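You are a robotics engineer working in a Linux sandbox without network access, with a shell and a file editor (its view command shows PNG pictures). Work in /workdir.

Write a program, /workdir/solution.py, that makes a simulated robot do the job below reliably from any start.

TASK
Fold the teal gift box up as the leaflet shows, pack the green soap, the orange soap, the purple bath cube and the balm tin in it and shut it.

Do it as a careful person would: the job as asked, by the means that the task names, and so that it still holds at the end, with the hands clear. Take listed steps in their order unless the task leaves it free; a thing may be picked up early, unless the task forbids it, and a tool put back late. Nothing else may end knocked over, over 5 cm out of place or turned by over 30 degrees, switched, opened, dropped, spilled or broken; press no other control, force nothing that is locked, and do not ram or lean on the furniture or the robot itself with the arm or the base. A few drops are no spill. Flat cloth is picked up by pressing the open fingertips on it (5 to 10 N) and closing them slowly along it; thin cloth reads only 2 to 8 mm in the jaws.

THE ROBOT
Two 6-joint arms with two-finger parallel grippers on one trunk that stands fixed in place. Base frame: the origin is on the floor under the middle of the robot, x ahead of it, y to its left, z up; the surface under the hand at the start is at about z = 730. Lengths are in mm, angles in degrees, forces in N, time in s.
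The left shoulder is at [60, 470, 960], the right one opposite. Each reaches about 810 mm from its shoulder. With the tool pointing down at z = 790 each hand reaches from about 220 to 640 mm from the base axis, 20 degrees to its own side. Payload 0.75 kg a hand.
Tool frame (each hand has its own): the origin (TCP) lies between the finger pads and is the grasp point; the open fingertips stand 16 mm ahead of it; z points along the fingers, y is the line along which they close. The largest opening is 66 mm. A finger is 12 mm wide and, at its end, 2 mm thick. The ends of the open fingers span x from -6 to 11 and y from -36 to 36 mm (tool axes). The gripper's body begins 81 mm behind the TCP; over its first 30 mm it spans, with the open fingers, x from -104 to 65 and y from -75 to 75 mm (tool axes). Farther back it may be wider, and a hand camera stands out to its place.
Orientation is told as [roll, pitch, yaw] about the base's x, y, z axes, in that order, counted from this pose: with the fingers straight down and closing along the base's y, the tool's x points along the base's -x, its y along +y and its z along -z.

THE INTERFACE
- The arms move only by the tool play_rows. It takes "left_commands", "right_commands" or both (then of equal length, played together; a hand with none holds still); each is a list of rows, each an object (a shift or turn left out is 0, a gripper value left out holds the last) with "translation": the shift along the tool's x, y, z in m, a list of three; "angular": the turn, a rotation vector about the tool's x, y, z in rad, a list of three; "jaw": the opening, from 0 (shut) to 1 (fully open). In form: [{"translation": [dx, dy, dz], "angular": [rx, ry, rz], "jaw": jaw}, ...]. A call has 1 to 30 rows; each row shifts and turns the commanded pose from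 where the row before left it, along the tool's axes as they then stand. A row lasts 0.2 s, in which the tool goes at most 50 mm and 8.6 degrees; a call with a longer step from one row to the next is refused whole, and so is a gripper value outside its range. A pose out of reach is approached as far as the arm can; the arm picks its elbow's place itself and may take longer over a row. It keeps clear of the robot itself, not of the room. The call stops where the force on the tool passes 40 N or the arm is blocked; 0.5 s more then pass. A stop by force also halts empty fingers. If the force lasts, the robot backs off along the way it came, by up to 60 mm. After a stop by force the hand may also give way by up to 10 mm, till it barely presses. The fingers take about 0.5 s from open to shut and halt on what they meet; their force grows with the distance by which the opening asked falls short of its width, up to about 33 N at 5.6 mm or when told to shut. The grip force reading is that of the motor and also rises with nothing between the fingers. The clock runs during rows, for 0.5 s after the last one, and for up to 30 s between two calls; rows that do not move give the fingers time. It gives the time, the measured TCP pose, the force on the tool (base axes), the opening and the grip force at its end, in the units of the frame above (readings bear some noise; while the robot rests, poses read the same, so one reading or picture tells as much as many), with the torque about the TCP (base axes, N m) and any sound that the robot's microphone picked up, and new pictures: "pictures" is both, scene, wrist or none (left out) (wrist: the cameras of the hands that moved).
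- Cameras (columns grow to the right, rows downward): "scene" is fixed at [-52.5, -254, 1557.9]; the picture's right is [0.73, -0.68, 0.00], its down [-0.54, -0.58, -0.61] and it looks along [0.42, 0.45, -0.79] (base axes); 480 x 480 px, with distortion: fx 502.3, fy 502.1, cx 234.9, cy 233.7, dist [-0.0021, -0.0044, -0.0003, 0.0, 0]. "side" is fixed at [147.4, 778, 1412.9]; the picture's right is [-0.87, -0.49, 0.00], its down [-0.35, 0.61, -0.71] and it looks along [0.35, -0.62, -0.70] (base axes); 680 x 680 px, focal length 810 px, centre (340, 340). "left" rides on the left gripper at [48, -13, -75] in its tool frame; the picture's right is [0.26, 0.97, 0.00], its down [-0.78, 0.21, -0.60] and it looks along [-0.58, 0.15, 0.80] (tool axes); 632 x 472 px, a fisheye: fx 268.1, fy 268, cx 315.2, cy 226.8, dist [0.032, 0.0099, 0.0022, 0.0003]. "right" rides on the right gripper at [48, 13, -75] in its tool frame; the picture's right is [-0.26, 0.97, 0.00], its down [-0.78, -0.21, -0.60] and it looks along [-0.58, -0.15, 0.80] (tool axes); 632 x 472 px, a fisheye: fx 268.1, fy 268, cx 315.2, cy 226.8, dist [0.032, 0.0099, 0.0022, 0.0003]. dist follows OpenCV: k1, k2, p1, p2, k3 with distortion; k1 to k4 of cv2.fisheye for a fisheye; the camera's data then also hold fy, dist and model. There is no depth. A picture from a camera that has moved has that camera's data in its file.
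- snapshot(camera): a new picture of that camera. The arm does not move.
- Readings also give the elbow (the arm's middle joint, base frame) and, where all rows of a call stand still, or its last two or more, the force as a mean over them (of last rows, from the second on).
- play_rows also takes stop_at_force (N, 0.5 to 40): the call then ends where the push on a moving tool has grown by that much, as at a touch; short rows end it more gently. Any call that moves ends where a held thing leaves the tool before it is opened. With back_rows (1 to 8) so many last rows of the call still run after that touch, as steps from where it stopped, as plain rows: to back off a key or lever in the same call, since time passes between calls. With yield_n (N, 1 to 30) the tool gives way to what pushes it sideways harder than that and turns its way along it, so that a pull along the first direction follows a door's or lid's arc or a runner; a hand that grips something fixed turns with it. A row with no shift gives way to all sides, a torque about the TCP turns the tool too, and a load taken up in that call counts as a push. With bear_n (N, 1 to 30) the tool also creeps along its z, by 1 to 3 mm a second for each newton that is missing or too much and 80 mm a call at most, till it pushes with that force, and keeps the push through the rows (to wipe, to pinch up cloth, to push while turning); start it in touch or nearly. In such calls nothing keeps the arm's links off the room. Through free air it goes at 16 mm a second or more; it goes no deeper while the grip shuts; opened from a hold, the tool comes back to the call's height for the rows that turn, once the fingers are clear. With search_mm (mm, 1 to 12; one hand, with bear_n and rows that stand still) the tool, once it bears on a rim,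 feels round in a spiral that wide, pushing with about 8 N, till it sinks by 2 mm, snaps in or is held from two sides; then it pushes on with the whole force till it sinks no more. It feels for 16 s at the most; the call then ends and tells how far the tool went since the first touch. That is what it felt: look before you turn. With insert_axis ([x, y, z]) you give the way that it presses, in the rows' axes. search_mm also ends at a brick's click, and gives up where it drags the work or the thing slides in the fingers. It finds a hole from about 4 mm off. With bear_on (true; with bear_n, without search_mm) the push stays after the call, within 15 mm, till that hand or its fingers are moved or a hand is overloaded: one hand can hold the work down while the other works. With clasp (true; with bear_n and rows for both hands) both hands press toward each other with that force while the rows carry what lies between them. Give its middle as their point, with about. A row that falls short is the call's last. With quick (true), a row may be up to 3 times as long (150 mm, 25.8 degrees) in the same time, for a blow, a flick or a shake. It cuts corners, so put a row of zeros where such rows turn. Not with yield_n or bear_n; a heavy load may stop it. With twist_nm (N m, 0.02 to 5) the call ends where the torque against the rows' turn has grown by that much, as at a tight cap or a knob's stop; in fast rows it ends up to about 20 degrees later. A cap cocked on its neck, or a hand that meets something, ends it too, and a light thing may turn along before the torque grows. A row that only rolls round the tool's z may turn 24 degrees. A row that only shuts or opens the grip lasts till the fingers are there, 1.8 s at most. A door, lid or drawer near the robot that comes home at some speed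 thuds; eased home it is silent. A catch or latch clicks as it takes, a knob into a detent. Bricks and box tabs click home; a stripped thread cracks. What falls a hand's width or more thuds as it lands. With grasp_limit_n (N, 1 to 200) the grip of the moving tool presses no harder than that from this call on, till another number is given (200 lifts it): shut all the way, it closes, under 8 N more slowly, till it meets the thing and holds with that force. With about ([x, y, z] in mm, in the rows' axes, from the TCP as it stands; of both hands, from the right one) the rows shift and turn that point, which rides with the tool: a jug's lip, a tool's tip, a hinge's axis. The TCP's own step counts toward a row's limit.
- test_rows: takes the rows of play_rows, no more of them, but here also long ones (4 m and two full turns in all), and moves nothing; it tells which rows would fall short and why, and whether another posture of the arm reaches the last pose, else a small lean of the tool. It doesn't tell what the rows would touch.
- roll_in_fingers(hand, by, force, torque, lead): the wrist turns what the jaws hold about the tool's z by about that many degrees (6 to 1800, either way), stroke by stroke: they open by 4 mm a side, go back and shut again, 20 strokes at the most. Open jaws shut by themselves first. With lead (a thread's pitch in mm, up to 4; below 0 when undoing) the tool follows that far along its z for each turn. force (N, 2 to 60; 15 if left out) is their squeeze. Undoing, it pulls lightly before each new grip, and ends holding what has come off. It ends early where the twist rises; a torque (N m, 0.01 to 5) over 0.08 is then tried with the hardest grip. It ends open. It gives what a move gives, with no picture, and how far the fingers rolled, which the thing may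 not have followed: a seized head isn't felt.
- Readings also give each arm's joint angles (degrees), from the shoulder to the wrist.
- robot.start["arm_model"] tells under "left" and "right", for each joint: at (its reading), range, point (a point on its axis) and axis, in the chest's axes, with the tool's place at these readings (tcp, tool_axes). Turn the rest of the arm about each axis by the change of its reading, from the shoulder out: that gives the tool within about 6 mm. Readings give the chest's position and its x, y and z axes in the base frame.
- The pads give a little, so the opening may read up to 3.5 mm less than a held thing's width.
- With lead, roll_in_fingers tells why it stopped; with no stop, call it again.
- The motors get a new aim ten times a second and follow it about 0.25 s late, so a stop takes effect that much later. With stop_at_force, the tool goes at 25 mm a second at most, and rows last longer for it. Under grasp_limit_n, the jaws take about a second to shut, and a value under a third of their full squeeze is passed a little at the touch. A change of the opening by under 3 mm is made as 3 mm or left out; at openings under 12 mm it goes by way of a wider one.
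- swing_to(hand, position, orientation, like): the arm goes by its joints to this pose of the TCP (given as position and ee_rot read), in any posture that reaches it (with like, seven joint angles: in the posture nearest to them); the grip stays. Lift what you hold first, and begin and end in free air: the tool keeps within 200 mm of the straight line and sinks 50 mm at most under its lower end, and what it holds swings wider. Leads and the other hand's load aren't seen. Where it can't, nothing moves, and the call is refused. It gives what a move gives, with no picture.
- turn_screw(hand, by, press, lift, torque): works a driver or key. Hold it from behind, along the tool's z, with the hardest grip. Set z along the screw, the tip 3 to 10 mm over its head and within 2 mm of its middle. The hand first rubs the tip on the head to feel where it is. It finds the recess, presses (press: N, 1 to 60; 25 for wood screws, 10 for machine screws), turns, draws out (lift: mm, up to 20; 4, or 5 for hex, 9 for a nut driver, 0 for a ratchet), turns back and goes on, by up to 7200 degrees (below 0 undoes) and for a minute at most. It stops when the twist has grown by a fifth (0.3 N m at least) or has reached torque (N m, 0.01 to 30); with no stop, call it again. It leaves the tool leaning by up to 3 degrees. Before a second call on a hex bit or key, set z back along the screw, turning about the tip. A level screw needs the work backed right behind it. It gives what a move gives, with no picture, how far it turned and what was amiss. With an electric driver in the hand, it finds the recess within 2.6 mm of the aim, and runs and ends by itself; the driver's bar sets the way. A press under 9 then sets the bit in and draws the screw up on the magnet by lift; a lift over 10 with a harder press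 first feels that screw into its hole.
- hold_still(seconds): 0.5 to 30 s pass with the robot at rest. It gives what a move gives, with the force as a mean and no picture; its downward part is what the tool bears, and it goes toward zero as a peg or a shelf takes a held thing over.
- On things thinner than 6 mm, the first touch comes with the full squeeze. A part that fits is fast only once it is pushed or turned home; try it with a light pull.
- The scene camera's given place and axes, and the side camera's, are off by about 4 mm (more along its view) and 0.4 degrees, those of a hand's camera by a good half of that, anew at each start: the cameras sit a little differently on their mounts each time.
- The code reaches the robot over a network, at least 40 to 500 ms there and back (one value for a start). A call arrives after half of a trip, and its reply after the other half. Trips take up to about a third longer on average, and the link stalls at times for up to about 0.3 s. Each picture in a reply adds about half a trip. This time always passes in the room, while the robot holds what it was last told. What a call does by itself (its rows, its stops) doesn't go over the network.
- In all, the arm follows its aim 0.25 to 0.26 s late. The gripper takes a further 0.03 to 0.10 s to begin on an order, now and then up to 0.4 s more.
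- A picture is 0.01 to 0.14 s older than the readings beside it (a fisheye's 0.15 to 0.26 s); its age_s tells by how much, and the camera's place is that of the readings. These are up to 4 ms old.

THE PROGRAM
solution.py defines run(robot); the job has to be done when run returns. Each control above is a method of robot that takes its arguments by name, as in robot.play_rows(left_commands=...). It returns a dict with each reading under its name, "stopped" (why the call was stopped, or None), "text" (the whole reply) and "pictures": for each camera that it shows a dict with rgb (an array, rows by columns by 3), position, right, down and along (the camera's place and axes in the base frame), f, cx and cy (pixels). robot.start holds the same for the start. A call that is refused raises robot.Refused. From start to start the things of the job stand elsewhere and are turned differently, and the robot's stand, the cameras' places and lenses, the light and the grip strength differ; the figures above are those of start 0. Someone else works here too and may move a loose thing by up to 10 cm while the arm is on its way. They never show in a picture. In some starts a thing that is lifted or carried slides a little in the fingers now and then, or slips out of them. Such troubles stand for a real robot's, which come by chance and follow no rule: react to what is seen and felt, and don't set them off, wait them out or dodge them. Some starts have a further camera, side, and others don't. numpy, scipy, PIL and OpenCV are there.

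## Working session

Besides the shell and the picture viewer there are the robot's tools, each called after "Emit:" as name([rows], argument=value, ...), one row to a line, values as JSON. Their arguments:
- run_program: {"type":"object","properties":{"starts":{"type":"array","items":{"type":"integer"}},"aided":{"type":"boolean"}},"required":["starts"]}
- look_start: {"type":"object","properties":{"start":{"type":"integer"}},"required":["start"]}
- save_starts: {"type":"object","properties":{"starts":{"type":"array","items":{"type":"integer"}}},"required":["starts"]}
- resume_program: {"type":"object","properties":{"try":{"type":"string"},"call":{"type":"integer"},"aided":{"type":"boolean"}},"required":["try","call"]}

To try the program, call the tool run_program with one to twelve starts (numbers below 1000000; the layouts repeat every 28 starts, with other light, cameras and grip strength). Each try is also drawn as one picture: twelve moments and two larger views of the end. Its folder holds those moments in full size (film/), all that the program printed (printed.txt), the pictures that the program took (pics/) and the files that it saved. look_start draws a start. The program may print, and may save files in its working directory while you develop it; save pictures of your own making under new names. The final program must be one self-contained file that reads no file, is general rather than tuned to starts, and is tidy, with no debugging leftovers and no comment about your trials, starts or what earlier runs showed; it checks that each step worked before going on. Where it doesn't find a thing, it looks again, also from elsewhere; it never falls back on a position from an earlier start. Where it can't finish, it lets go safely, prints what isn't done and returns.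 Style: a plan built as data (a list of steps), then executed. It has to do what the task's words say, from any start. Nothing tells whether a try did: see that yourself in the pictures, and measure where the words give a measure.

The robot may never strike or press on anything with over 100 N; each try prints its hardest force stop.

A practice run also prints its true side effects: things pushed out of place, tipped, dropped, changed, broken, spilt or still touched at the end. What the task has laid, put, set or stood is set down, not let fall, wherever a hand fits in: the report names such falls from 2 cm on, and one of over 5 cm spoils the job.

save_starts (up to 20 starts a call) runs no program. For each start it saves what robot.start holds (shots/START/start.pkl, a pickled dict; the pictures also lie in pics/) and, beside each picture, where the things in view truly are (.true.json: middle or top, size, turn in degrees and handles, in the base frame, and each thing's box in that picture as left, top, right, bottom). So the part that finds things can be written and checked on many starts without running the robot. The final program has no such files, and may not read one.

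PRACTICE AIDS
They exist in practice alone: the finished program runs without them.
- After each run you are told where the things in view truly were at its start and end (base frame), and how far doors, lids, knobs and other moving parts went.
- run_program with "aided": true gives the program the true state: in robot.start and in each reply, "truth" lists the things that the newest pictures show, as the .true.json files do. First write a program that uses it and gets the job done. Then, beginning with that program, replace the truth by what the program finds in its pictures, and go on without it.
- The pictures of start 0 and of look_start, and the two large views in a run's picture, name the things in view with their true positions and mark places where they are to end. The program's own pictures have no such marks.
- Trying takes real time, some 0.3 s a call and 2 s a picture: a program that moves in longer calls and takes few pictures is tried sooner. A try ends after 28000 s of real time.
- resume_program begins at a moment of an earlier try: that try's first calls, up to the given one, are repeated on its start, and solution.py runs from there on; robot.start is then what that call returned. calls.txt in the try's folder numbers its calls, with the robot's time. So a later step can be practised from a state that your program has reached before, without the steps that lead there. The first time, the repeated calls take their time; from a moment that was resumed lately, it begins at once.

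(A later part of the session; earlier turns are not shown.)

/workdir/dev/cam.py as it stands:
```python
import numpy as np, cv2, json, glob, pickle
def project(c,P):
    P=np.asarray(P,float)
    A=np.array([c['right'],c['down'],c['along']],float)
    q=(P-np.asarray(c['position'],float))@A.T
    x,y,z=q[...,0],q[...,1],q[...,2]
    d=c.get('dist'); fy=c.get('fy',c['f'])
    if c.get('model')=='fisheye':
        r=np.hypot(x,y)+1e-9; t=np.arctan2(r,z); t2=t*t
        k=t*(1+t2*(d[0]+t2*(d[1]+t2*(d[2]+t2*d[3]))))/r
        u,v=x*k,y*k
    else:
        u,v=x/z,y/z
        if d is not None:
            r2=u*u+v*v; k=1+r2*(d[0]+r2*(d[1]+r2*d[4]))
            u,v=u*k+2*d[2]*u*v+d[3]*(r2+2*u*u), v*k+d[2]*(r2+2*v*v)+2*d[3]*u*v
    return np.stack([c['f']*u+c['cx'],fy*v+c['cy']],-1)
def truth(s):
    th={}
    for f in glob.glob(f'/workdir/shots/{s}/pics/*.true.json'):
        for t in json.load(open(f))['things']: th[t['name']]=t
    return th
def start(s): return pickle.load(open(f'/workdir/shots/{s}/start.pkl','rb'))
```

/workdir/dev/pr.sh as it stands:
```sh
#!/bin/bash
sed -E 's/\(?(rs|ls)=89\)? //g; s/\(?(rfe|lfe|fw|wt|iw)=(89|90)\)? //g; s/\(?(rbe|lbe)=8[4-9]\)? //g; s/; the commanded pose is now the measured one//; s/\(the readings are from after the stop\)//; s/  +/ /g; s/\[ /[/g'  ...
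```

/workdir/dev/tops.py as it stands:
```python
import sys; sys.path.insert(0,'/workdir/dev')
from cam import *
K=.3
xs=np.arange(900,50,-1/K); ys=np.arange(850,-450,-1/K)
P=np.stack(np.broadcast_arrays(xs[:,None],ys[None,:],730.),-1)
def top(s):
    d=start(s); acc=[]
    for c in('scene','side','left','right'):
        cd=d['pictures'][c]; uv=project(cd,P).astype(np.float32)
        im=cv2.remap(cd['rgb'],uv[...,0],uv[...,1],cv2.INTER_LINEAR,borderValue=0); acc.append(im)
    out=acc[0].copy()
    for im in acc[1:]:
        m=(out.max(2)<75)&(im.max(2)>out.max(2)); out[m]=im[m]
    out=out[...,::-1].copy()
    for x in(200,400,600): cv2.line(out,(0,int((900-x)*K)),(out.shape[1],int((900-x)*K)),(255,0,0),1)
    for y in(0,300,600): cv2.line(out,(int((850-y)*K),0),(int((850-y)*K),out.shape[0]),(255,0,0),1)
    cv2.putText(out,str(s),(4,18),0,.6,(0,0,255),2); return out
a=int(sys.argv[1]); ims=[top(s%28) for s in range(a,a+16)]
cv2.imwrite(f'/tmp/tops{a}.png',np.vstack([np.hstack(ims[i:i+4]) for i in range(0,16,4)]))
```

```bash
cd /workdir; python3 dev/tops.py 0; python3 dev/tops.py 12; for r in 018 025 027 028 034 039 040; do echo "== $r"; dev/pr.sh $r | cut -c1-170 | head -70; done | head -230
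```

```text
== 018
resumed 7
drag (0, 0) wanted [391. 258.2] -8.2 hand [387.5 253.8 -8.1] seen [394.7 246.6 -7.5] 129 box 398 255 731 y-7 t0
drag (0, 0) wanted [395. 246.1] -22.4 hand [395.7 250.5 -21.1] seen [399.9 242.4 -11.4] 60 box 402 250 731 y-8 t0
 look 26 left 16 [390.8 232.6 -0. ] ([381.0, 241.0, 731.0], -11.0, 0)
drag (0, 86) wanted [399.1 240.9] 5.0 hand [398.8 240.1 4.6] seen [390.8 232.6 -0. ] 16 box 381 241 731 y-11 t0
 look 28 left 0 [390.8 232.6 -0. ] ([381.0, 241.0, 731.0], -11.0, 0)
 look 32 left 15 [383.9 225.3 3.8] ([384.0, 243.0, 731.0], -5.0, 0)
drag (118, 0) wanted [390.8 232.6] 10.0 hand [389.7 227.8 9.5] seen [383.9 225.3 3.8] 15 box 384 243 731 y-5 t0
drag (0, 0) wanted [419.6 257.4] -0.7 hand [417.3 254. -1.2] seen [415.7 252.8 -3.5] 147 box 416 264 731 y-4 t0
## saved b call 38
46 t79 right side above False flip0: [-0.6 22.5 1.5] [-2. 0.1 -0.1] err[-0.6 -2.5 -3.7] F[-0. 2. -0.] w65.9 g0.0 | box 416 264 731 y-4 t0
49 t86 squeezed: [-0.3 22.6 0.7] [-1.9 0. -0.1] err[-0.3 -2.4 0.8] F[-2. -2. 18.] w62.2 g10.4 | box 418 264 731 y-3 t0
51 t88 rolled 13.0: [-0.7 21.4 7.6] [10.9 0.2 -0.1] err[-0.5 -2.8 0.7] F[2. 10. 12.] w61.4 g6.9 | rs=15 box 418 264 731 y-3 t0
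53 t90 rolled 26.0: [-1.3 18.9 13.9] [23.7 -0. 0.3] err[-1.2 -3.2 0.3] F[2. 11. 9.] w59.9 g5.4 | rs=30 box 418 264 731 y-3 t0
55 t92 rolled 52: [-2.3 7.5 17.8] [47.9 -1.3 0.7] err[-2.3 -6.2 -6.9] F[-1. 6. 16.] w42.2 g0.1 | rs=10 box 419 263 731 y-3 t0
59 t94 released: [1.1 17.3 63. ] [35.1 -0.3 -0.3] err[1.1 2.9 4.6] F[3. 7. -6.] w65.9 g0.0 | rs=10 box 417 264 731 y-4 t0
66 t105 right side above False flip0: [1.7 26.7 9. ] [2.7 -0.2 0.2] err[1.7 1.7 1.6] F[1. 0. 2.] w65.9 g0.0 | rs=10 box 417 264 731 y-4 t0
68 t112 squeezed: [0. 21.6 2. ] [2. -0.2 -0. ] err[0. -3.3 -0.2] F[-1. -5. 28.] w62.2 g9.6 | rs=10 box 417 264 731 y-4 t0
70 t115 rolled 42: [-2.7 8.5 21.3] [42.6 -1.3 0.7] err[-2.9 -7.7 -1.7] F[-2. 7. 24.] w56.6 g6.9 | rs=57 box 414 263 731 y-3 t0
74 t117 released: [-3.5 10.8 60.4] [27.5 0.6 -0.5] err[-3.7 -5.9 -5.1] F[5. 9. -5.] w65.9 g0.0 | rs=24 box 411 265 731 y-3 t0
## saved r1 call 74
84 t132 pinched: [2. -0.5 33.6] [0.4 -0.2 -0.1] err[2. -0.7 -0.3] F[5. 13. -4.] w2.2 g4.6 | rs=85 box 409 265 731 y-4 t0
86 t134 bent: [1.5 -28.1 24.3] [42.4 -0.6 -0.2] err[1.5 -5.1 -0.3] F[1. 2. 6.] w1.9 g3.4 | rs=134 box 407 263 731 y-3 t0
88 t136 opened: [1.7 -35. 16.4] [42.6 -0.4 -0.3] err[1.7 -6.7 -3.1] F[1. 3. 5.] w18.1 g0.9 | rs=137 box 406 263 731 y-3 t0
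90 t138 upright: [-0.7 -43.9 17.9] [0.4 -0.3 -0.3] err[-0.7 -0.6 0.2] F[-4. -8. 7.] w27.4 g0.7 | rs=142 rfe=-3 rbe=-3 box 403 266 731 y-3 t0
92 t140 flat: [-0.3 -44.5 13.8] [0.9 -0.3 0.3] err[-0.3 2.4 4.1] F[-1. 5. 13.] w30.7 g0.4 | rs=146 rfe=-10 rbe=-10 box 403 266 731 y-3 t0
 look 96 left 20 [397.4 260.5 -5. ] ([388.0, 271.0, 731.0], -6.0, 0)
96 t144 released: [-3.6 -14.3 80.7] [0.1 0. -0.3] err[-3.6 1.4 -0.3] F[2. 5. -5.] w65.5 g0.0 | rs=82 box 388 271 731 y-6 t0
## saved r2 call 96
 look 98 left 23 [398.5 263.2 -5.8] ([388.0, 271.0, 731.0], -6.0, 0)
102 t153 left side above True flip1: [-0.5 25.7 5.7] [1.7 -0. 179.9] err[-0.5 0.7 0.6] F[4. 6. 2.] w65.5 g0.1 | rs=82 box 388 271 731 y-6 t0
105 t156 squeezed: [0. 28.2 3.1] [0.9 0.4 179.7] err[0. 3.2 3.3] F[2. 7. 38.] w60.3 g5.2 | rs=82 box 389 271 731 y-6 t0
107 t157 rolled 10.5: [-0.5 22.6 6.2] [-8.7 -0.1 179.6] err[-0.6 -2.2 1.5] F[2. 0. 21.] w45.5 g1.2 | rs=82 box 387 271 731 y-6 t0
109 t159 rolled 21.0: [-0.5 21.1 9.6] [-19. -0.1 179.7] err[-0.6 -2.3 -0.8] F[3. 3. 20.] w41.8 g0.0 | rs=82 box 387 271 731 y-6 t0
111 t161 rolled 42: [-1. 16.4 15.4] [-39.5 -0. 179.7] err[-1. -1.5 -4.5] F[2. 6. 21.] w40.0 g0.1 | rs=82 box 387 271 731 y-6 t0
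115 t163 released: [1. 14.3 54.7] [-24.1 -0.3 179.9] err[1. -2.9 1.8] F[-2. -2. -5.] w65.9 g0.1 | rs=82 box 396 269 731 y-6 t0
122 t173 left side above False flip1: [-1.1 23.5 5.6] [1.7 -0.1 180. ] err[-1.1 -1.5 0.4] F[1. 1. 0.] w65.9 g0.0 | rs=82 box 396 269 731 y-6 t0
124 t180 squeezed: [0. 24. 0.7] [1.6 -0.3 -179.5] err[0. -1. 0.8] F[3. 6. 21.] w62.5 g10.9 | rs=82 box 396 269 731 y-6 t0
126 t184 rolled 42: [-0.7 14.9 21.2] [-39.7 -0.2 -179.4] err[-0.8 -2.4 0.1] F[7. 10. 33.] w58.5 g7.3 | rs=82 ls=48 box 395 269 731 y-6 t0
130 t186 released: [2.1 15.3 55.1] [-24.5 -0.6 -179.8] err[2.1 -1.6 0.8] F[0. 2. -6.] w65.9 g0.0 | rs=82 ls=20 box 396 268 731 y-6 t0
## saved l1 call 130
139 t204 pinched: [-3. 1.8 37.1] [-0.1 -0.3 180. ] err[-3. 1.9 -0. ] F[5. 8. 4.] w1.5 g8.2 | rs=82 box 396 266 731 y-6 t0
141 t207 bent: [-4.4 -25. 25.8] [-43.6 -0.3 -179.9] err[-4.4 0.9 -0.9] F[2. 9. 8.] w1.5 g8.5 | rs=82 ls=136 box 396 265 731 y-6 t0
143 t208 opened: [-3.4 -28.6 17.8] [-43.9 -0.1 -179.9] err[-3.4 2. -4.3] F[4. 10. 5.] w17.8 g0.6 | rs=82 ls=136 box 396 266 731 y-6 t0
145 t210 upright: [-3.6 -41.6 17.1] [-0.4 -0.2 -179.7] err[-3.6 3.1 -2.4] F[-4. -7. -5.] w26.3 g0.0 | rs=82 ls=73 lfe=-1 lbe=-1 box 443 270 731 y1 t0
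147 t212 flat: [-1.5 -43.6 5.4] [-0.7 -0. 179.9] err[-1.5 4.9 -5.2] F[3. 7. 4.] w26.3 g0.3 | rs=82 ls=73 lfe=-1 lbe=-1 box 443 270 731 y1 t0
 look 151 left 10 [394.6 262.8 -5. ] ([444.0, 270.0, 731.0], 1.0, 0)
151 t216 released: [-1.6 -15.5 84.6] [0.3 -0.3 179.6] err[-1.6 0.2 0.5] F[1. 1. -6.] w65.9 g0.0 | rs=82 ls=73 lfe=-1 lbe=-1 box 444 270 731 y1 t0
## saved l2 call 151
== 025
resumed 184
199 t308 bent: [4.1 -27. 20.9] [56.9 -0.5 -0.5] err[4.4 0.9 2.3] F[1. 2. 4.] w1.1 g25.8 | rs=145 ls=72 rfe=-8 lfe=-1 rbe=-9 lbe=-1 box 388 238 733 y-2 t1
204 t312 released: [-2. 0.1 104.3] [3.2 0.1 -0.1] err[-2.2 1.7 1.7] F[-0. -2. -6.] w65.9 g0.0 | rs=85 ls=72 rfe=-1 (lfe=-1) rbe=-1 (lbe=-1) box 392 247 731 y-2 t0
!! 212 stopped in row 2 (left hand): the held thing left the tool {}
216 t334 bent: [-3.7 -26.5 18.6] [-57.9 -0.4 -179.9] err[-3.9 1.5 0.8] F[4. 9. 11.] w0.7 g26.1 | rs=85 ls=148 rfe=-1 lfe=-24 rbe=-1 lbe=-24 (llw=1) box 391 246 731 y-3 t0
221 t339 released: [0.9 -1. 102.7] [-3.4 -0.2 179.8] err[1. 0.9 -0.8] F[2. 1. -7.] w65.5 g0.2 | rs=85 ls=87 (rfe=-1) lfe=-10 (rbe=-1) lbe=-10 llw=1 box 392 246 731 y-3 t0
slide (388, 240) [392. 234.9 -2.9] rs=85 ls=87 rfe=-1 lfe=-10 rbe=-1 lbe=-10 (llw=1) box 389 240 731 y-3 t0
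235 t365 hold: [-53.2 -159.6 3.5] [30.2 -11.2 -3.4] err[1.9 0.4 2.8] F[-1. -3. 23.] w0.0 g19.4 | (rs=85) (ls=87) rfe=-1 lfe=-10 rbe=-1 lbe=-10 (llw=1) box 389 240 731 y-3
## saved c call 235
243 t378 pinched: [93.1 90.6 27.9] [-6.4 0.1 -91. ] err[-1.5 0.4 -4.4] F[-0. -0. 0.] w1.1 g25.6 | rs=85 (ls=87) (rfe=-1) lfe=-10 rbe=-1 (lbe=-10) (llw=1) box 389 240 731 
245 t384 right back ear 152: [77.5 24.7 39.5] [5.1 3. 60.2] err[-1.1 -3.9 5.1] F[-12. 5. 1.] w1.5 g25.8 | rs=81 (ls=87) rfe=-1 lfe=-10 rbe=148 (lbe=-10) fw=-4 wt=3 iw=3 b
250 t394 let go: [68.6 60.2 88.6] [0.2 5.4 -0.7] err[1.8 2.8 3.1] F[-2. 0. -5.] w21.8 g0.0 | rs=84 (ls=87) (rfe=-1) lfe=-10 (lbe=-10) fw=-1 (llw=1) box 392 239 731 y-4 t0
258 t406 pinched: [93.2 -89.7 32.8] [6.5 -0.2 90.9] err[-1.8 0.5 0.5] F[-16. 10. 0.] w1.1 g26.0 | rs=84 ls=87 rfe=-1 lfe=-10 (lbe=-10) fw=-1 (llw=1) box 392 239 731 y-4 t
260 t412 right front ear 152: [79.5 -30.9 37.5] [-5.7 2.9 -61. ] err[-0.2 -1.8 3.4] F[-15. 5. 0.] w1.5 g26.0 | rs=80 ls=87 rfe=148 lfe=-10 (lbe=-10) fw=-6 wt=2 iw=3 (llw=
265 t422 let go: [69.7 -54.5 87.8] [0.2 6.1 1.1] err[2.9 2.9 2.3] F[-2. 1. -6.] w21.8 g0.1 | rs=83 ls=87 rfe=87 lfe=-10 (lbe=-10) (llw=1) box 392 239 731 y-4 t0
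272 t433 pinched: [-98.5 89.6 32.8] [-5.9 1.1 99.8] err[-0. -0.1 0.6] F[2. -1. 5.] w1.1 g26.3 | (rs=83) ls=87 rfe=87 lfe=-10 lbe=-10 llw=1 box 392 239 731 y-4 t0
274 t438 left back ear 152: [-75.7 35. 35.7] [5.9 -2.4 -61.4] err[1.5 6.5 1.5] F[5. 3. -1.] w0.7 g25.9 | (rs=83) ls=85 rfe=87 lfe=-10 lbe=149 fw=1 bw=-1 llw=1 box 395 238
279 t449 let go: [-66.9 56.9 87.7] [-0.1 -5.9 0.2] err[-0.1 -0.6 2.2] F[-1. 2. -6.] w21.8 g0.0 | (rs=83) ls=84 rfe=87 lfe=-10 llw=1 box 395 238 731 y-5 t0
287 t462 hold: [75.6 -162.3 2.9] [33.1 -4.6 -1.9] err[1.6 -0.3 2.2] F[-8. -11. 22.] w0.0 g20.3 | rs=83 (ls=84) rfe=87 (lfe=-10) (llw=1) box 395 237 731 y-5 t0
293 t473 pinched: [-101.2 -88.8 30.5] [5.7 1.5 -99.6] err[-1.3 0.9 -1.2] F[-2. -4. 10.] w1.1 g25.9 | rs=83 ls=84 rfe=87 lfe=-10 (llw=1) box 395 238 731 y-5 t0
295 t479 left front ear 152: [-79.6 -25.6 32.7] [-4.5 -3.3 61. ] err[-0.7 2.6 -0.4] F[5. -3. -6.] w1.1 g25.9 | (rs=83) ls=86 rfe=87 lfe=149 fw=1 bw=-1 (llw=1) box 393 237
300 t489 let go: [-67.3 -56.9 86. ] [0.2 -6. -0.7] err[-0.5 0.5 0.5] F[-1. 3. -6.] w21.8 g0.0 | rs=83 ls=84 rfe=87 lfe=87 (bw=-1) (llw=1) box 392 237 731 y-4 t0
303 t494 released: [6.9 58.8 151.7] [-0.1 0.3 -91.6] err[0.7 2.8 1.3] F[-1. 1. -6.] w65.5 g0.1 | rs=83 ls=84 rfe=87 (lfe=87) (llw=1) box 392 237 731 y-4 t0
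## saved d call 306
313 t511 inner wall above False flip1: [0.6 24.1 3.7] [1.8 0.2 180. ] err[0.6 -0.4 -1.5] F[-5. 4. -4.] w65.5 g0.0 | rs=83 ls=84 rfe=87 lfe=87 (llw=1) box 392 236 731 y-4 
315 t518 squeezed: [2.2 22.6 -0. ] [1.9 0.2 -179.9] err[2.1 -1.9 0.1] F[-1. 1. 19.] w62.5 g12.9 | rs=83 ls=84 rfe=87 lfe=87 (llw=1) box 392 236 731 y-4 t0
317 t522 rolled 50: [2.2 6.2 16.4] [-46.4 -0.4 179.7] err[1.7 -8.3 -8.3] F[-2. -2. 19.] w39.6 g0.0 | rs=83 ls=84 rfe=86 lfe=87 iw=3 (llw=1) box 392 233 731 y-4 t0
321 t524 released: [-1. 16.3 60.5] [-33.3 -0.3 -179.9] err[-1.5 0.8 2.4] F[-7. 6. -6.] w65.9 g0.1 | rs=83 ls=84 rfe=86 lfe=87 wt=1 iw=3 (llw=1) box 392 233 731 y-4 t0
330 t541 squeezed: [0.9 22. 0.7] [0.6 0.2 -179.7] err[0.9 -2.5 0.3] F[-3. 2. 32.] w62.2 g10.5 | rs=83 ls=84 rfe=86 lfe=87 wt=1 iw=3 (llw=1) box 392 233 731 y-4 t0
332 t545 rolled 50: [0.5 11. 23.4] [-47.9 -0.7 -179.8] err[0.6 -2.7 -1.2] F[-3. 5. 24.] w54.8 g5.7 | rs=83 ls=84 rfe=86 lfe=87 wt=9 iw=50 (llw=1) box 392 232 731 y-4 t0
336 t547 released: [-0.8 13.6 60.4] [-33.4 -0.3 -179.7] err[-0.7 -1.1 -1. ] F[-7. 7. -6.] w65.9 g0.1 | rs=83 ls=84 rfe=86 lfe=87 wt=2 iw=21 (llw=1) box 391 234 731 y-3 t0
slide (330, 215) [351.2 212.6 -4.3] rs=83 ls=84 rfe=86 lfe=87 wt=2 iw=21 (llw=1) box 350 216 731 y-4 t0
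slide (330, 215) [334.8 212.7 -4.9] rs=83 ls=84 rfe=86 lfe=87 wt=2 iw=21 (llw=1) box 334 216 731 y-5 t0
355 t577 hold: [0. 26.5 3.7] [-0.5 25.8 89.1] err[0. 1.5 2.9] F[-8. 7. 35.] w0.0 g20.6 | rs=83 ls=84 rfe=86 lfe=87 wt=2 (iw=21) (llw=1) box 334 216 731 y-5 t0
## saved e call 355
362 t585 pinched: [-23.3 -134.6 27.8] [35.2 1.5 0.3] err[1.7 2.7 0.5] F[-0. 0. 1.] w1.1 g25.8 | rs=83 ls=84 rfe=86 lfe=87 fw=7 wt=8 iw=38 (llw=1) box 335 215 731 y-5 t0
!! 363 stopped in row 8 (left hand): the force on the tool passed its limit at 46 N {}
364 t588 lifted: [-23.2 -122.4 56.9] [30.7 1.8 0.3] err[0. 0. 0.] F[3. 7. 0.] w0.7 g26.2 | rs=83 ls=84 rfe=86 lfe=87 fw=31 wt=4 iw=24 bw=1 (llw=1) box 337 215 732 y-6 t1
369 t591 let go: [-27.2 -152.3 96.6] [31.9 2.2 2.2] err[-4.1 -1.8 -1. ] F[5. 12. -5.] w65.9 g0.1 | rs=83 ls=84 rfe=86 lfe=87 fw=15 wt=3 iw=22 (llw=1) box 335 213 731 y-6 
## saved f call 372
380 t610 pinched: [-1.1 81.4 39.3] [19.6 -0.5 179.7] err[-2. 0.8 4. ] F[1. 0. 5.] w0.7 g26.0 | rs=83 ls=84 rfe=86 lfe=86 fw=2 wt=14 iw=55 (llw=1) box 332 204 733 y-6 t2
383 t621 bent: [9.7 29.4 24.5] [-54.2 2.4 179.9] err[8.4 -2. -8.9] F[-2. 1. 4.] w1.1 g26.0 | rs=83 ls=84 rfe=86 lfe=86 fw=1 wt=9 iw=136 bw=-2 (llw=1) box 322 212 732 y-5 
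388 t625 released: [6.5 52.3 83.4] [-0.9 1.4 179.9] err[5.8 -1.5 -10.4] F[1. -1. -6.] w65.9 g0.1 | rs=83 ls=84 rfe=86 lfe=86 fw=8 iw=80 (bw=-2) (llw=1) box 322 215 731 y-
!! 393 stopped in row 4 (left hand): the force on the tool passed its limit at 46 N {}
393 t635 hold: [-5.8 23.9 4.1] [0.8 26.3 90.5] err[0. 0. 0.] F[-1. -1. 1.] w0.0 g0.2 | rs=83 ls=84 rfe=86 lfe=86 fw=8 iw=80 (llw=1) box 322 215 731 y-4 t0
## saved g call 393
401 t645 before: [-26.7 -137.8 8.1] [40. 3.7 1.6] err[-1.7 0.3 0.1] F[-4. -9. 5.] w0.0 g19.7 | rs=83 ls=84 rfe=86 lfe=86 fw=8 iw=80 (llw=1) box 320 214 731 y-4 t0
404 t650 arc50: [-27.4 -104. 24. ] [39.3 4.1 1.5] err[-2.3 -4.2 -7.6] F[-4. -9. 1.] w0.0 g19.6 | rs=83 ls=84 rfe=86 lfe=86 fw=25 wt=1 iw=79 (llw=1) box 320 224 731 y-5 t0
406 t652 arc86: [-24.4 -82.6 32.2] [39.3 3.7 1.4] err[0.2 -2.5 -1.7] F[-6. -14. 4.] w33.3 g0.0 | rs=83 ls=84 rfe=86 lfe=86 fw=48 wt=2 iw=79 (llw=1) box 324 245 731 y-6 t0
408 t654 apex: [-23.1 -71.2 49.9] [39.1 3.9 1. ] err[1.5 -4.5 -7.1] F[-5. -12. 2.] w33.7 g0.0 | rs=83 ls=84 rfe=85 lfe=86 fw=24 wt=3 iw=81 (llw=1) box 326 261 731 y-7 t0
410 t656 over: [-21.7 -50.5 57.3] [39.2 3.6 0.9] err[2.9 -2.9 -0.6] F[-6. -17. 4.] w33.7 g0.1 | rs=83 ls=84 rfe=85 lfe=86 fw=23 wt=3 iw=81 (llw=1) box 328 279 731 y-8 t0
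412 t657 down37: [-21.5 -48.2 48.3] [40.1 3.4 1.1] err[3.1 -0.6 0.4] F[1. 1. 3.] w33.7 g0.0 | rs=83 ls=84 rfe=85 lfe=86 fw=23 wt=3 iw=81 (llw=1) box 329 284 731 y-8 t0
414 t659 down27: [-22.1 -50.1 34.3] [39.5 3.5 1. ] err[2.5 -2.5 -3.6] F[-4. -10. 4.] w33.7 g0.0 | rs=83 ls=84 rfe=85 lfe=86 fw=21 wt=3 iw=81 (llw=1) box 329 287 731 y-8 t
416 t660 down17: [-22.5 -50.8 23.9] [39.3 3.5 1. ] err[2.1 -3.2 -4. ] F[-4. -11. 4.] w33.7 g0.0 | rs=83 ls=84 rfe=85 lfe=86 fw=18 wt=3 iw=81 (llw=1) box 330 291 731 y-8 t
## saved h call 416
== 027
resumed 375
383 t617 pinched: [-0.1 72.2 49.5] [20.3 -0.2 179.8] err[-0.5 -0.7 -0.2] F[0. -1. -1.] w1.1 g26.3 | rs=83 ls=84 rfe=86 lfe=87 fw=20 wt=10 iw=39 (llw=1) box 335 208 731 y-
386 t628 bent: [-2.4 36.8 26.1] [-55.5 -0.5 179.8] err[-3. 3.1 5.8] F[-0. 1. 4.] w0.7 g25.5 | rs=83 ls=84 rfe=86 lfe=87 fw=8 wt=11 iw=128 bw=-1 (llw=1) box 337 210 732 y-
392 t633 released: [-0. 40.3 143.5] [-10.3 -0.4 179.5] err[-0.3 1.9 4.6] F[7. -8. -0.] w65.5 g0.0 | rs=83 ls=84 rfe=86 lfe=87 fw=21 wt=3 iw=75 (bw=-1) (llw=1) box 337 209
397 t643 hold: [1.8 22.2 4.2] [-0.8 26.2 88.8] err[1.7 -2.8 3.4] F[-7. 4. 18.] w0.0 g21.0 | rs=83 ls=84 rfe=86 lfe=87 fw=21 (wt=3) iw=75 (llw=1) box 337 209 731 y-6 t0
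## saved g call 397
403 t651 before: [-23.2 -135.8 8.5] [43.8 3.5 1.2] err[1.7 0.2 -0.3] F[-3. -9. 6.] w0.0 g20.3 | rs=83 ls=84 rfe=86 lfe=87 fw=21 wt=3 iw=75 (llw=1) box 339 208 731 y-6 t0
406 t656 pushed: [-23.2 -97.8 26.1] [43.6 3.5 1.4] err[1.1 -1.2 -1.7] F[-4. -11. 4.] w50.3 g0.1 | rs=83 ls=84 rfe=86 lfe=87 fw=71 wt=2 iw=74 (llw=1) box 340 209 731 y-6 t
408 t659 apex: [-23.1 -76.2 63.2] [43.8 3.5 1.6] err[1.2 -1.5 -2.4] F[-4. -13. 4.] w50.7 g0.0 | rs=83 ls=84 rfe=87 lfe=87 fw=58 wt=3 iw=82 (llw=1) box 340 209 731 y-6 t0
410 t661 over: [-22.3 -54.1 61.2] [43.5 3.4 1.4] err[2. -1.1 -2.2] F[-7. -16. 5.] w50.7 g0.1 | rs=83 ls=84 rfe=88 lfe=88 fw=78 wt=3 iw=76 (llw=1) box 340 209 731 y-6 t0
412 t663 down5: [-23.3 -52.4 43.9] [43.6 3.6 1.4] err[1.1 -0.1 -2.8] F[-4. -11. 7.] w44.0 g0.2 | rs=84 ls=84 rfe=91 lfe=88 fw=81 wt=5 iw=98 (llw=1) box 340 209 731 y-6 t0
!! 413 stopped in row 6 (right hand): the held thing left the tool {}
414 t666 down-20: [-22.9 -52.9 35.1] [37.1 -2.5 -1. ] err[0. 0. 0.] F[3. 8. 0.] w31.8 g0.4 | rs=87 ls=87 fw=88 wt=8 iw=120 (llw=1) box 341 208 731 y-6 t0
416 t668 down-45: [-24.7 -55.2 36.3] [28.8 -11.1 -2.6] err[0.8 -2.3 5.4] F[-3. -19. 5.] w24.1 g0.4 | rs=88 ls=88 wt=9 iw=129 (llw=1) box 340 207 731 y-6 t0
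418 t670 down-68: [-24.5 -57.1 34.5] [21.5 -19.1 -3.6] err[0.9 -1. 7. ] F[-0. 3. 6.] w14.1 g5.3 | rs=88 ls=88 wt=25 iw=133 (llw=1) box 341 208 731 y-6 t0
## saved h call 418
420 t672 shut: [-24.6 -58.1 34. ] [21.1 -19.3 -3.2] err[0.8 -2. 6.5] F[-3. -15. 3.] w11.8 g25.3 | wt=32 iw=133 (llw=1) box 341 208 731 y-6 t0
== 028
resumed 418
422 t676 left gone: [-25. -56.9 34. ] [21.4 -19.1 -3.3] err[0.4 -0.8 6.5] F[0. -1. 2.] w5.2 g25.6 | wt=53 iw=126 bw=-2 (llw=1) box 338 222 754 y-3 t20
424 t678 pulled: [-27.3 -55.3 32. ] [21.7 -18.9 -3.5] err[-1.9 0.9 4.5] F[3. 16. -2.] w5.2 g26.0 | wt=54 iw=126 bw=-2 lid=-1 (llw=1) box 330 159 752 y-3 t21
426 t680 roll 12: [-26.1 -58.3 33.3] [12.8 -19.7 -2.7] err[-1. -0.9 8.6] F[-2. -15. 6.] w5.2 g25.8 | wt=54 iw=126 bw=-2 lid=-1 (llw=1) box 333 153 744 y-5 t13
428 t682 roll 3: [-26.8 -56.8 33.6] [3.7 -19.8 -0.4] err[-1.7 0.6 9.4] F[-2. -16. 6.] w5.2 g25.9 | wt=54 iw=125 bw=-2 (lid=-1) (llw=1) box 333 151 735 y-5 t4
430 t686 held: [-26.9 -56.8 33.6] [3.6 -19.8 -0.4] err[-1.8 0.6 9.4] F[-2. -13. 7.] w5.2 g25.8 | wt=54 iw=126 bw=-2 (lid=-1) (llw=1) box 333 151 735 y-5 t4
## saved i call 430
 look 432 left 11 [335.2 155.9 -5.2] ([333.0, 151.0, 735.0], -5.0, 4)
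434 t692 above: [46.4 -73.4 90.5] [-3. 18.5 -0.6] err[1.3 -16.2 29.5] F[12. -16. 32.] w0.0 g20.4 | wt=55 iw=124 bw=-2 (lid=-1) (llw=1) box 333 150 735 y-5 t4
436 t694 press 4: [47.1 -73.7 88.9] [-3.4 18.4 -0.6] err[2.1 -16.5 32.9] F[1. -7. 35.] w0.0 g20.4 | wt=56 iw=124 bw=-2 (lid=-1) (llw=1) box 332 150 734 y-5 t3
!! 437 stopped in row 3 (left hand): the force on the tool passed its limit at 40 N (hand on the other arm) {}
438 t695 press 10: [47.7 -75.2 92. ] [-4. 18.2 -0.5] err[0. 0. 0.] F[-1. 1. 7.] w0.0 g0.0 | wt=56 iw=124 bw=-2 (lid=-1) (llw=1) box 332 150 735 y-5 t4
!! 439 stopped in row 4 (left hand): the force on the tool passed its limit at 40 N (hand on the other arm) {}
440 t696 press 18: [49.7 -74.9 91.9] [-4.3 17.6 -0.1] err[0. 0. 0.] F[-1. 1. 8.] w0.0 g0.1 | wt=55 iw=124 bw=-2 (lid=-1) (llw=1) box 332 150 734 y-5 t3
444 t700 open: [-30.9 -68.9 29.8] [3. -18.4 0.1] err[-0.1 -0.5 -0.2] F[5. 18. -2.] w30.0 g0.2 | fw=88 wt=38 iw=105 (lid=-1) (llw=1) box 331 139 731 y-4 t0
== 034
resumed 430
434 t691 eased: [-25.8 -58.2 26.7] [2.7 -31.2 0.3] err[-0.8 -0.9 2.5] F[-0. -6. 4.] w7.0 g4.0 | wt=52 iw=126 bw=-1 (lid=-1) (llw=1) box 333 147 731 y-4 t0
[335.7 141.3 -4.1]
441 t701 above: [105.4 -57.9 60.9] [8.2 18. 91.4] err[-0.3 -1.2 -0.4] F[-7. 4. 1.] w65.9 g0.0 | wt=52 iw=125 (lid=-1) (llw=1) box 334 147 731 y-4 t0
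443 t703 press 8: [104.8 -56.2 53.4] [8.4 18. 91. ] err[-0.8 0.5 4.1] F[3. -1. 17.] w65.9 g0.6 | wt=56 iw=124 bw=-1 (lid=-1) (llw=1) box 334 148 732 y-5 t1
445 t705 press 14: [105. -56.4 53.2] [8.2 18.3 91.2] err[-0.7 0.3 3.9] F[8. -5. 22.] w65.9 g0.7 | wt=63 iw=117 bw=-1 (lid=-1) (llw=1) box 334 148 733 y-5 t2
!! 446 None {'heard': 'click, click'}
447 t707 press 20: [105. -54.9 51.3] [7.9 17.9 91. ] err[-0.6 1.8 2. ] F[3. -3. 26.] w65.9 g0.8 | iw=91 bw=-1 (lid=-1) (llw=1) box 334 147 732 y-4 t1
452 t712 away: [-31.5 -66.1 91.8] [2.3 -31. -1.4] err[-1.6 -2.2 -2.3] F[3. 20. -4.] w24.4 g0.1 | (lid=-1) (llw=1) box 333 148 731 y-4 t0
456 t718 released: [1.9 58.9 173.4] [-0.2 0.3 90.1] err[1.6 1.2 2.6] F[9. -7. -2.] w65.9 g0.1 | (llw=1) box 333 148 731 y-4 t0
slide (405, 185) [402.9 178.4 -0. ] (llw=1) box 401 185 731 y0 t0
## saved j call 463
472 t744 squeezed: [0.3 21.1 2.4] [-1.4 19.6 -0.3] err[0.3 0.3 2.5] F[-4. -8. 23.] w56.2 g6.8 | llw=1 box 401 185 731 y0 t0
474 t747 rolled 50 D10 want w53: [-1.3 5.6 21.1] [50.1 10.6 16.3] err[-0.3 -1.4 0.3] F[-2. 5. 28.] w48.8 g7.3 | rlw=58 llw=1 box 404 182 731 y1 t0
478 t750 released: [-2. 15.5 82.3] [26.5 17.8 8.8] err[-2.1 0.6 1.3] F[-1. -1. -6.] w65.9 g0.0 | rlw=26 llw=1 box 394 184 731 y0 t0
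486 t762 rolled 50.0 D18 want w47: [0.7 -3.4 19.7] [50.2 11. 16.3] err[0.8 -1.3 0.3] F[0. 7. 20.] w45.1 g2.7 | rlw=92 llw=1 box 393 183 731 y0 t0
488 t765 closed want a154 w9: [1.7 -14.1 6.2] [50.5 11.8 15.4] err[1.7 0.4 1.8] F[-0. 10. 26.] w9.2 g9.1 | rlw=138 llw=1 box 393 183 731 y0 t0
493 t774 released: [0.7 7.5 83.1] [26.6 17.8 8.7] err[0.7 0.2 2. ] F[-1. -2. -5.] w65.9 g0.2 | rlw=81 llw=1 box 386 184 731 y-1 t0
502 t786 squeezed: [0. 20.8 0.1] [1.6 -0.2 179.9] err[-0. -0.1 0.2] F[-1. -0. 18.] w56.2 g7.3 | rlw=81 llw=1 box 386 184 731 y-1 t0
!! 503 stopped in row 14 (left hand): the force on the tool passed its limit at 40 N {}
504 t789 rolled 50 D10 want w53: [-0.1 12. 18.6] [-42.2 -0.7 -179.5] err[0. 0. 0.] F[-2. -7. -2.] w46.2 g0.1 | rlw=81 llw=24 box 388 182 731 y-2 t0
508 t792 released: [4.3 12.9 81.1] [-23.5 -0.3 180. ] err[4.2 -2. 0.7] F[-2. -9. -2.] w65.9 g0.0 | rlw=81 llw=24 box 392 181 731 y-3 t0
!! 517 stopped in row 13 (left hand): the force on the tool passed its limit at 40 N {}
518 t807 rolled 50.0 D17 want w48: [-0.7 0.8 21.7] [-50.4 -0.7 -179.7] err[0. 0. 0.] F[0. -0. 5.] w45.5 g3.6 | rlw=81 llw=83 box 392 181 731 y-3 t0
520 t810 closed want a153 w9: [-0.9 -15. 4.8] [-50. -0.5 -179.9] err[-0.9 -1.2 0.5] F[1. 12. 27.] w6.7 g22.1 | rlw=81 llw=156 box 391 181 731 y-3 t0
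525 t819 released: [0.3 2.8 82.8] [-24.6 -0.5 179.5] err[0.3 -5.4 2.2] F[-2. -10. -2.] w65.9 g0.1 | rlw=81 llw=92 box 401 180 731 y-2 t0
534 t833 squeezed: [-3.7 19.1 0.6] [-1.5 0.3 -0.2] err[-3.7 -1.5 0.6] F[-0. -2. 15.] w55.9 g8.0 | rlw=81 llw=92 box 401 180 731 y-2 t0
!! 535 stopped in row 14 (left hand): the held thing left the tool {}
536 t837 rolled 50 D10 want w52: [-3.7 4.8 17.7] [48.1 -0.2 0.5] err[0. 0. 0.] F[0. -1. 5.] w41.1 g0.1 | flap=20 rlw=81 llw=92 box 402 181 731 y-2 t0
540 t840 released: [2.3 16.5 87.8] [24.9 -1.2 -0.2] err[2.4 1.6 7. ] F[9. -5. -4.] w65.9 g0.1 | flap=20 rlw=81 llw=92 box 405 179 731 y-3 t0
549 t853 rolled 50 D16 want w50: [-2.6 1. 20.8] [49.7 -0.2 0.2] err[-2.6 1. 1. ] F[-13. 10. 28.] w47.4 g5.4 | flap=81 rlw=81 llw=92 box 405 179 731 y-3 t0
553 t856 released: [2.6 8.5 86.8] [25.2 -1.4 -0. ] err[2.6 -0.4 6. ] F[8. -4. -4.] w65.5 g0.0 | flap=39 rlw=81 llw=92 box 406 173 731 y-4 t0
560 t866 rolled 50.0 D24 want w42: [-3. -10.8 16.3] [49.1 -0.3 0.3] err[-3.1 -0.7 -0.6] F[-12. 7. 28.] w37.4 g0.1 | flap=108 rlw=81 llw=92 box 406 173 731 y-4 t0
562 t869 closed want a159 w10: [-2.8 -18.5 4.9] [50.1 0.2 0.2] err[-2.8 1.7 0.1] F[-13. 7. 22.] w7.4 g20.0 | flap=159 rlw=81 llw=92 box 406 176 731 y-4 t0
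567 t878 released: [3.6 1.5 86.8] [25.1 -1.5 0.1] err[3.6 0.2 6.1] F[10. -4. -3.] w65.9 g0.0 | flap=94 rlw=81 llw=92 box 412 163 731 y-5 t0
## saved k call 567
== 039
resumed 463
472 t744 squeezed: [0.5 20. 2.2] [-1.5 12.9 -0.3] err[0.5 -0.9 2.2] F[-0. -1. 21.] w56.2 g7.7 | llw=1 box 401 185 731 y0 t0
474 t748 rolled 46 D10 want w53: [0.2 7.1 19.4] [46.2 8.1 9.7] err[1.1 -1.3 -0.1] F[-1. 8. 12.] w43.3 g6.8 | rlw=48 llw=1 box 396 182 731 y1 t0
479 t752 released: [-1.6 17.8 84.9] [23.7 12.5 4.8] err[-1.7 2.4 5.1] F[-1. -1. -6.] w65.9 g0.1 | rlw=23 llw=1 box 394 182 731 y1 t0
## saved c479 call 479
!! 487 stopped in row 12 (left hand): the held thing left the tool {}
489 t768 rolled 46 D16 want w50: [1.3 -0.6 18.8] [45.7 7.9 9.6] err[1.3 -2.1 -0.7] F[0. 5. 16.] w46.6 g0.0 | rlw=38 llw=1 box 389 178 731 y3 t0
494 t772 released: [0.3 8.2 80.7] [23.6 12.1 4.7] err[0.3 -0.8 1. ] F[-1. -1. -6.] w65.9 g0.1 | rlw=38 llw=1 box 379 179 731 y2 t0
## saved c494 call 494
501 t782 rolled 36.0 D23 want w44: [2.1 -7.7 14.2] [35.9 9.4 8.3] err[2.3 -2.8 -0.3] F[1. 2. 16.] w40.0 g0.0 | rlw=96 llw=1 box 380 179 731 y2 t0
503 t785 closed want a149 w14: [1.6 -14.1 8.8] [37.4 9.6 8.2] err[1.6 3.1 3.8] F[-0. 9. 16.] w5.2 g19.2 | rlw=139 llw=1 box 380 179 731 y2 t0
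509 t795 released: [0.4 4.3 77.6] [18.6 12.6 3.9] err[0.4 0.7 0.7] F[-1. -2. -6.] w65.9 g0.1 | rlw=79 llw=1 box 372 176 731 y3 t0
## saved c509 call 509
519 t809 rolled 36.0 D30 want w42: [-0.4 -13.8 14.2] [36.3 10. 8. ] err[-0.4 -0.9 0.1] F[-0. -3. 22.] w39.6 g0.0 | rlw=103 llw=1 box 373 176 731 y3 t0
521 t812 closed want a157 w15: [-0.6 -21.3 6.8] [37.1 10.1 8.3] err[-0.6 2.6 1.6] F[-1. 6. 15.] w10.7 g16.7 | rlw=152 llw=1 box 374 176 731 y3 t0
527 t821 released: [-1.3 -1.8 77.8] [18.5 12.8 4. ] err[-1.3 1.7 0.7] F[-1. -0. -5.] w65.9 g0.1 | rlw=90 llw=1 box 367 174 731 y4 t0
## saved c527 call 527
!! 530 None {'left hand out of reach, approached as far as the arm can': "row 1 (row 1: the arm would meet the robot's body; short by 3.0 mm and 0.0 degrees)"}
!! 532 None {'left hand out of reach, approached as far as the arm can': "row 1 (row 1: the arm would meet the robot's body; short by 10.0 mm and 0.0 degrees)"}
!! 533 None {'left hand out of reach, approached as far as the arm can': "row 1 (row 1: the arm would meet the robot's body; short by 10.0 mm and 0.0 degrees)"}
!! 534 None {'left hand out of reach, approached as far as the arm can': "row 1 (row 1: the arm would meet the robot's body; short by 10.0 mm and 0.0 degrees)"}
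!! 535 None {'left hand out of reach, approached as far as the arm can': "row 1 (row 1: the arm would meet the robot's body; short by 7.0 mm and 1.0 degrees)"}
536 t831 squeezed: [-0.6 23.2 20.5] [1.9 0.1 180. ] err[-0.9 -0.7 0.1] F[-1. -0. 2.] w52.9 g0.1 | rlw=90 llw=1 box 367 174 731 y4 t0
!! 537 None {'left hand out of reach, approached as far as the arm can': "row 1 (row 1: the arm would meet the robot's body; short by 26.0 mm and 1.0 degrees)"}
538 t833 rolled 48 D10 want w53: [-0.2 23.7 20.4] [1.7 0.3 -179.8] err[0. 0. 0.] F[2. 3. 2.] w47.0 g0.1 | rlw=90 llw=1 box 367 174 731 y4 t0
543 t837 released: [-0.5 15. 79.3] [-23.9 0.1 179.7] err[-0.6 -0.2 -0.8] F[-3. -7. -4.] w65.9 g0.0 | rlw=90 llw=1 box 367 174 731 y4 t0
## saved c543 call 543
!! 546 None {'left hand out of reach, approached as far as the arm can': "row 1 (row 1: the arm would meet the robot's body; short by 4.0 mm and 0.0 degrees)"}
!! 548 None {'left hand out of reach, approached as far as the arm can': "row 1 (row 1: the arm would meet the robot's body; short by 10.0 mm and 0.0 degrees)"}
!! 549 None {'left hand out of reach, approached as far as the arm can': "row 1 (row 1: the arm would meet the robot's body; short by 10.0 mm and 0.0 degrees)"}
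!! 550 None {'left hand out of reach, approached as far as the arm can': "row 1 (row 1: the arm would meet the robot's body; short by 9.0 mm and 0.0 degrees)"}
!! 551 None {'left hand out of reach, approached as far as the arm can': "row 1 (row 1: the arm would meet the robot's body; short by 6.0 mm and 1.0 degrees)"}
552 t847 squeezed: [-1.2 24.6 19.5] [1.2 0.2 -179.9] err[-0.1 0.5 -0.4] F[2. 0. 4.] w53.3 g0.0 | rlw=90 llw=1 box 367 174 731 y4 t0
!! 553 None {'left hand out of reach, approached as far as the arm can': "row 1 (row 1: the arm would meet the robot's body; short by 25.0 mm and 1.0 degrees)"}
554 t848 rolled 48 D10 want w53: [-1.1 25.7 19.3] [1.1 0.3 -180. ] err[0. 0. 0.] F[-0. -0. 1.] w44.8 g0.1 | rlw=90 llw=1 box 367 174 731 y4 t0
559 t853 released: [-0.5 16.1 80. ] [-24.3 0.4 -179.9] err[-0.6 0.9 -0.1] F[-3. -8. -3.] w65.9 g0.0 | rlw=90 llw=1 box 367 174 731 y4 t0
## saved c559 call 559
!! 562 None {'left hand out of reach, approached as far as the arm can': "row 1 (row 1: the arm would meet the robot's body; short by 3.0 mm and 0.0 degrees)"}
!! 564 None {'left hand out of reach, approached as far as the arm can': "row 1 (row 1: the arm would meet the robot's body; short by 10.0 mm and 0.0 degrees)"}
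!! 565 None {'left hand out of reach, approached as far as the arm can': "row 1 (row 1: the arm would meet the robot's body; short by 10.0 mm and 1.0 degrees)"}
!! 566 None {'left hand out of reach, approached as far as the arm can': "row 1 (row 1: the arm would meet the robot's body; short by 10.0 mm and 1.0 degrees)"}
!! 567 None {'left hand out of reach, approached as far as the arm can': "row 1 (row 1: the arm would meet the robot's body; short by 6.0 mm and 0.0 degrees)"}
568 t862 squeezed: [-2.3 25.2 19.3] [1.1 -0. -179.4] err[-2.5 1.6 -0.2] F[-0. -3. 3.] w52.9 g0.1 | rlw=90 llw=1 box 367 174 731 y4 t0
!! 569 None {'left hand out of reach, approached as far as the arm can': "row 1 (row 1: the arm would meet the robot's body; short by 24.0 mm and 1.0 degrees)"}
570 t864 rolled 48 D10 want w53: [-2.6 26.1 19.1] [1.2 -0. -179.6] err[0. 0. 0.] F[-1. -1. 0.] w44.0 g0.1 | rlw=90 llw=1 box 367 174 731 y4 t0
575 t868 released: [0.5 16.5 80.1] [-23.8 0.8 -179.7] err[0.4 1.3 -0.1] F[-3. -6. -4.] w65.9 g0.0 | rlw=90 llw=1 box 367 174 731 y4 t0
## saved c575 call 575
!! 578 None {'left hand out of reach, approached as far as the arm can': "row 2 (row 2: the arm would meet the robot's body; short by 7.0 mm and 0.0 degrees)"}
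!! 580 None {'left hand out of reach, approached as far as the arm can': "row 1 (row 1: the arm would meet the robot's body; short by 10.0 mm and 1.0 degrees)"}
!! 581 None {'left hand out of reach, approached as far as the arm can': "row 1 (row 1: the arm would meet the robot's body; short by 9.0 mm and 1.0 degrees)"}
!! 582 None {'left hand out of reach, approached as far as the arm can': "row 1 (row 1: the arm would meet the robot's body; short by 10.0 mm and 1.0 degrees)"}
!! 583 None {'left hand out of reach, approached as far as the arm can': "row 1 (row 1: the arm would meet the robot's body; short by 7.0 mm and 1.0 degrees)"}
```

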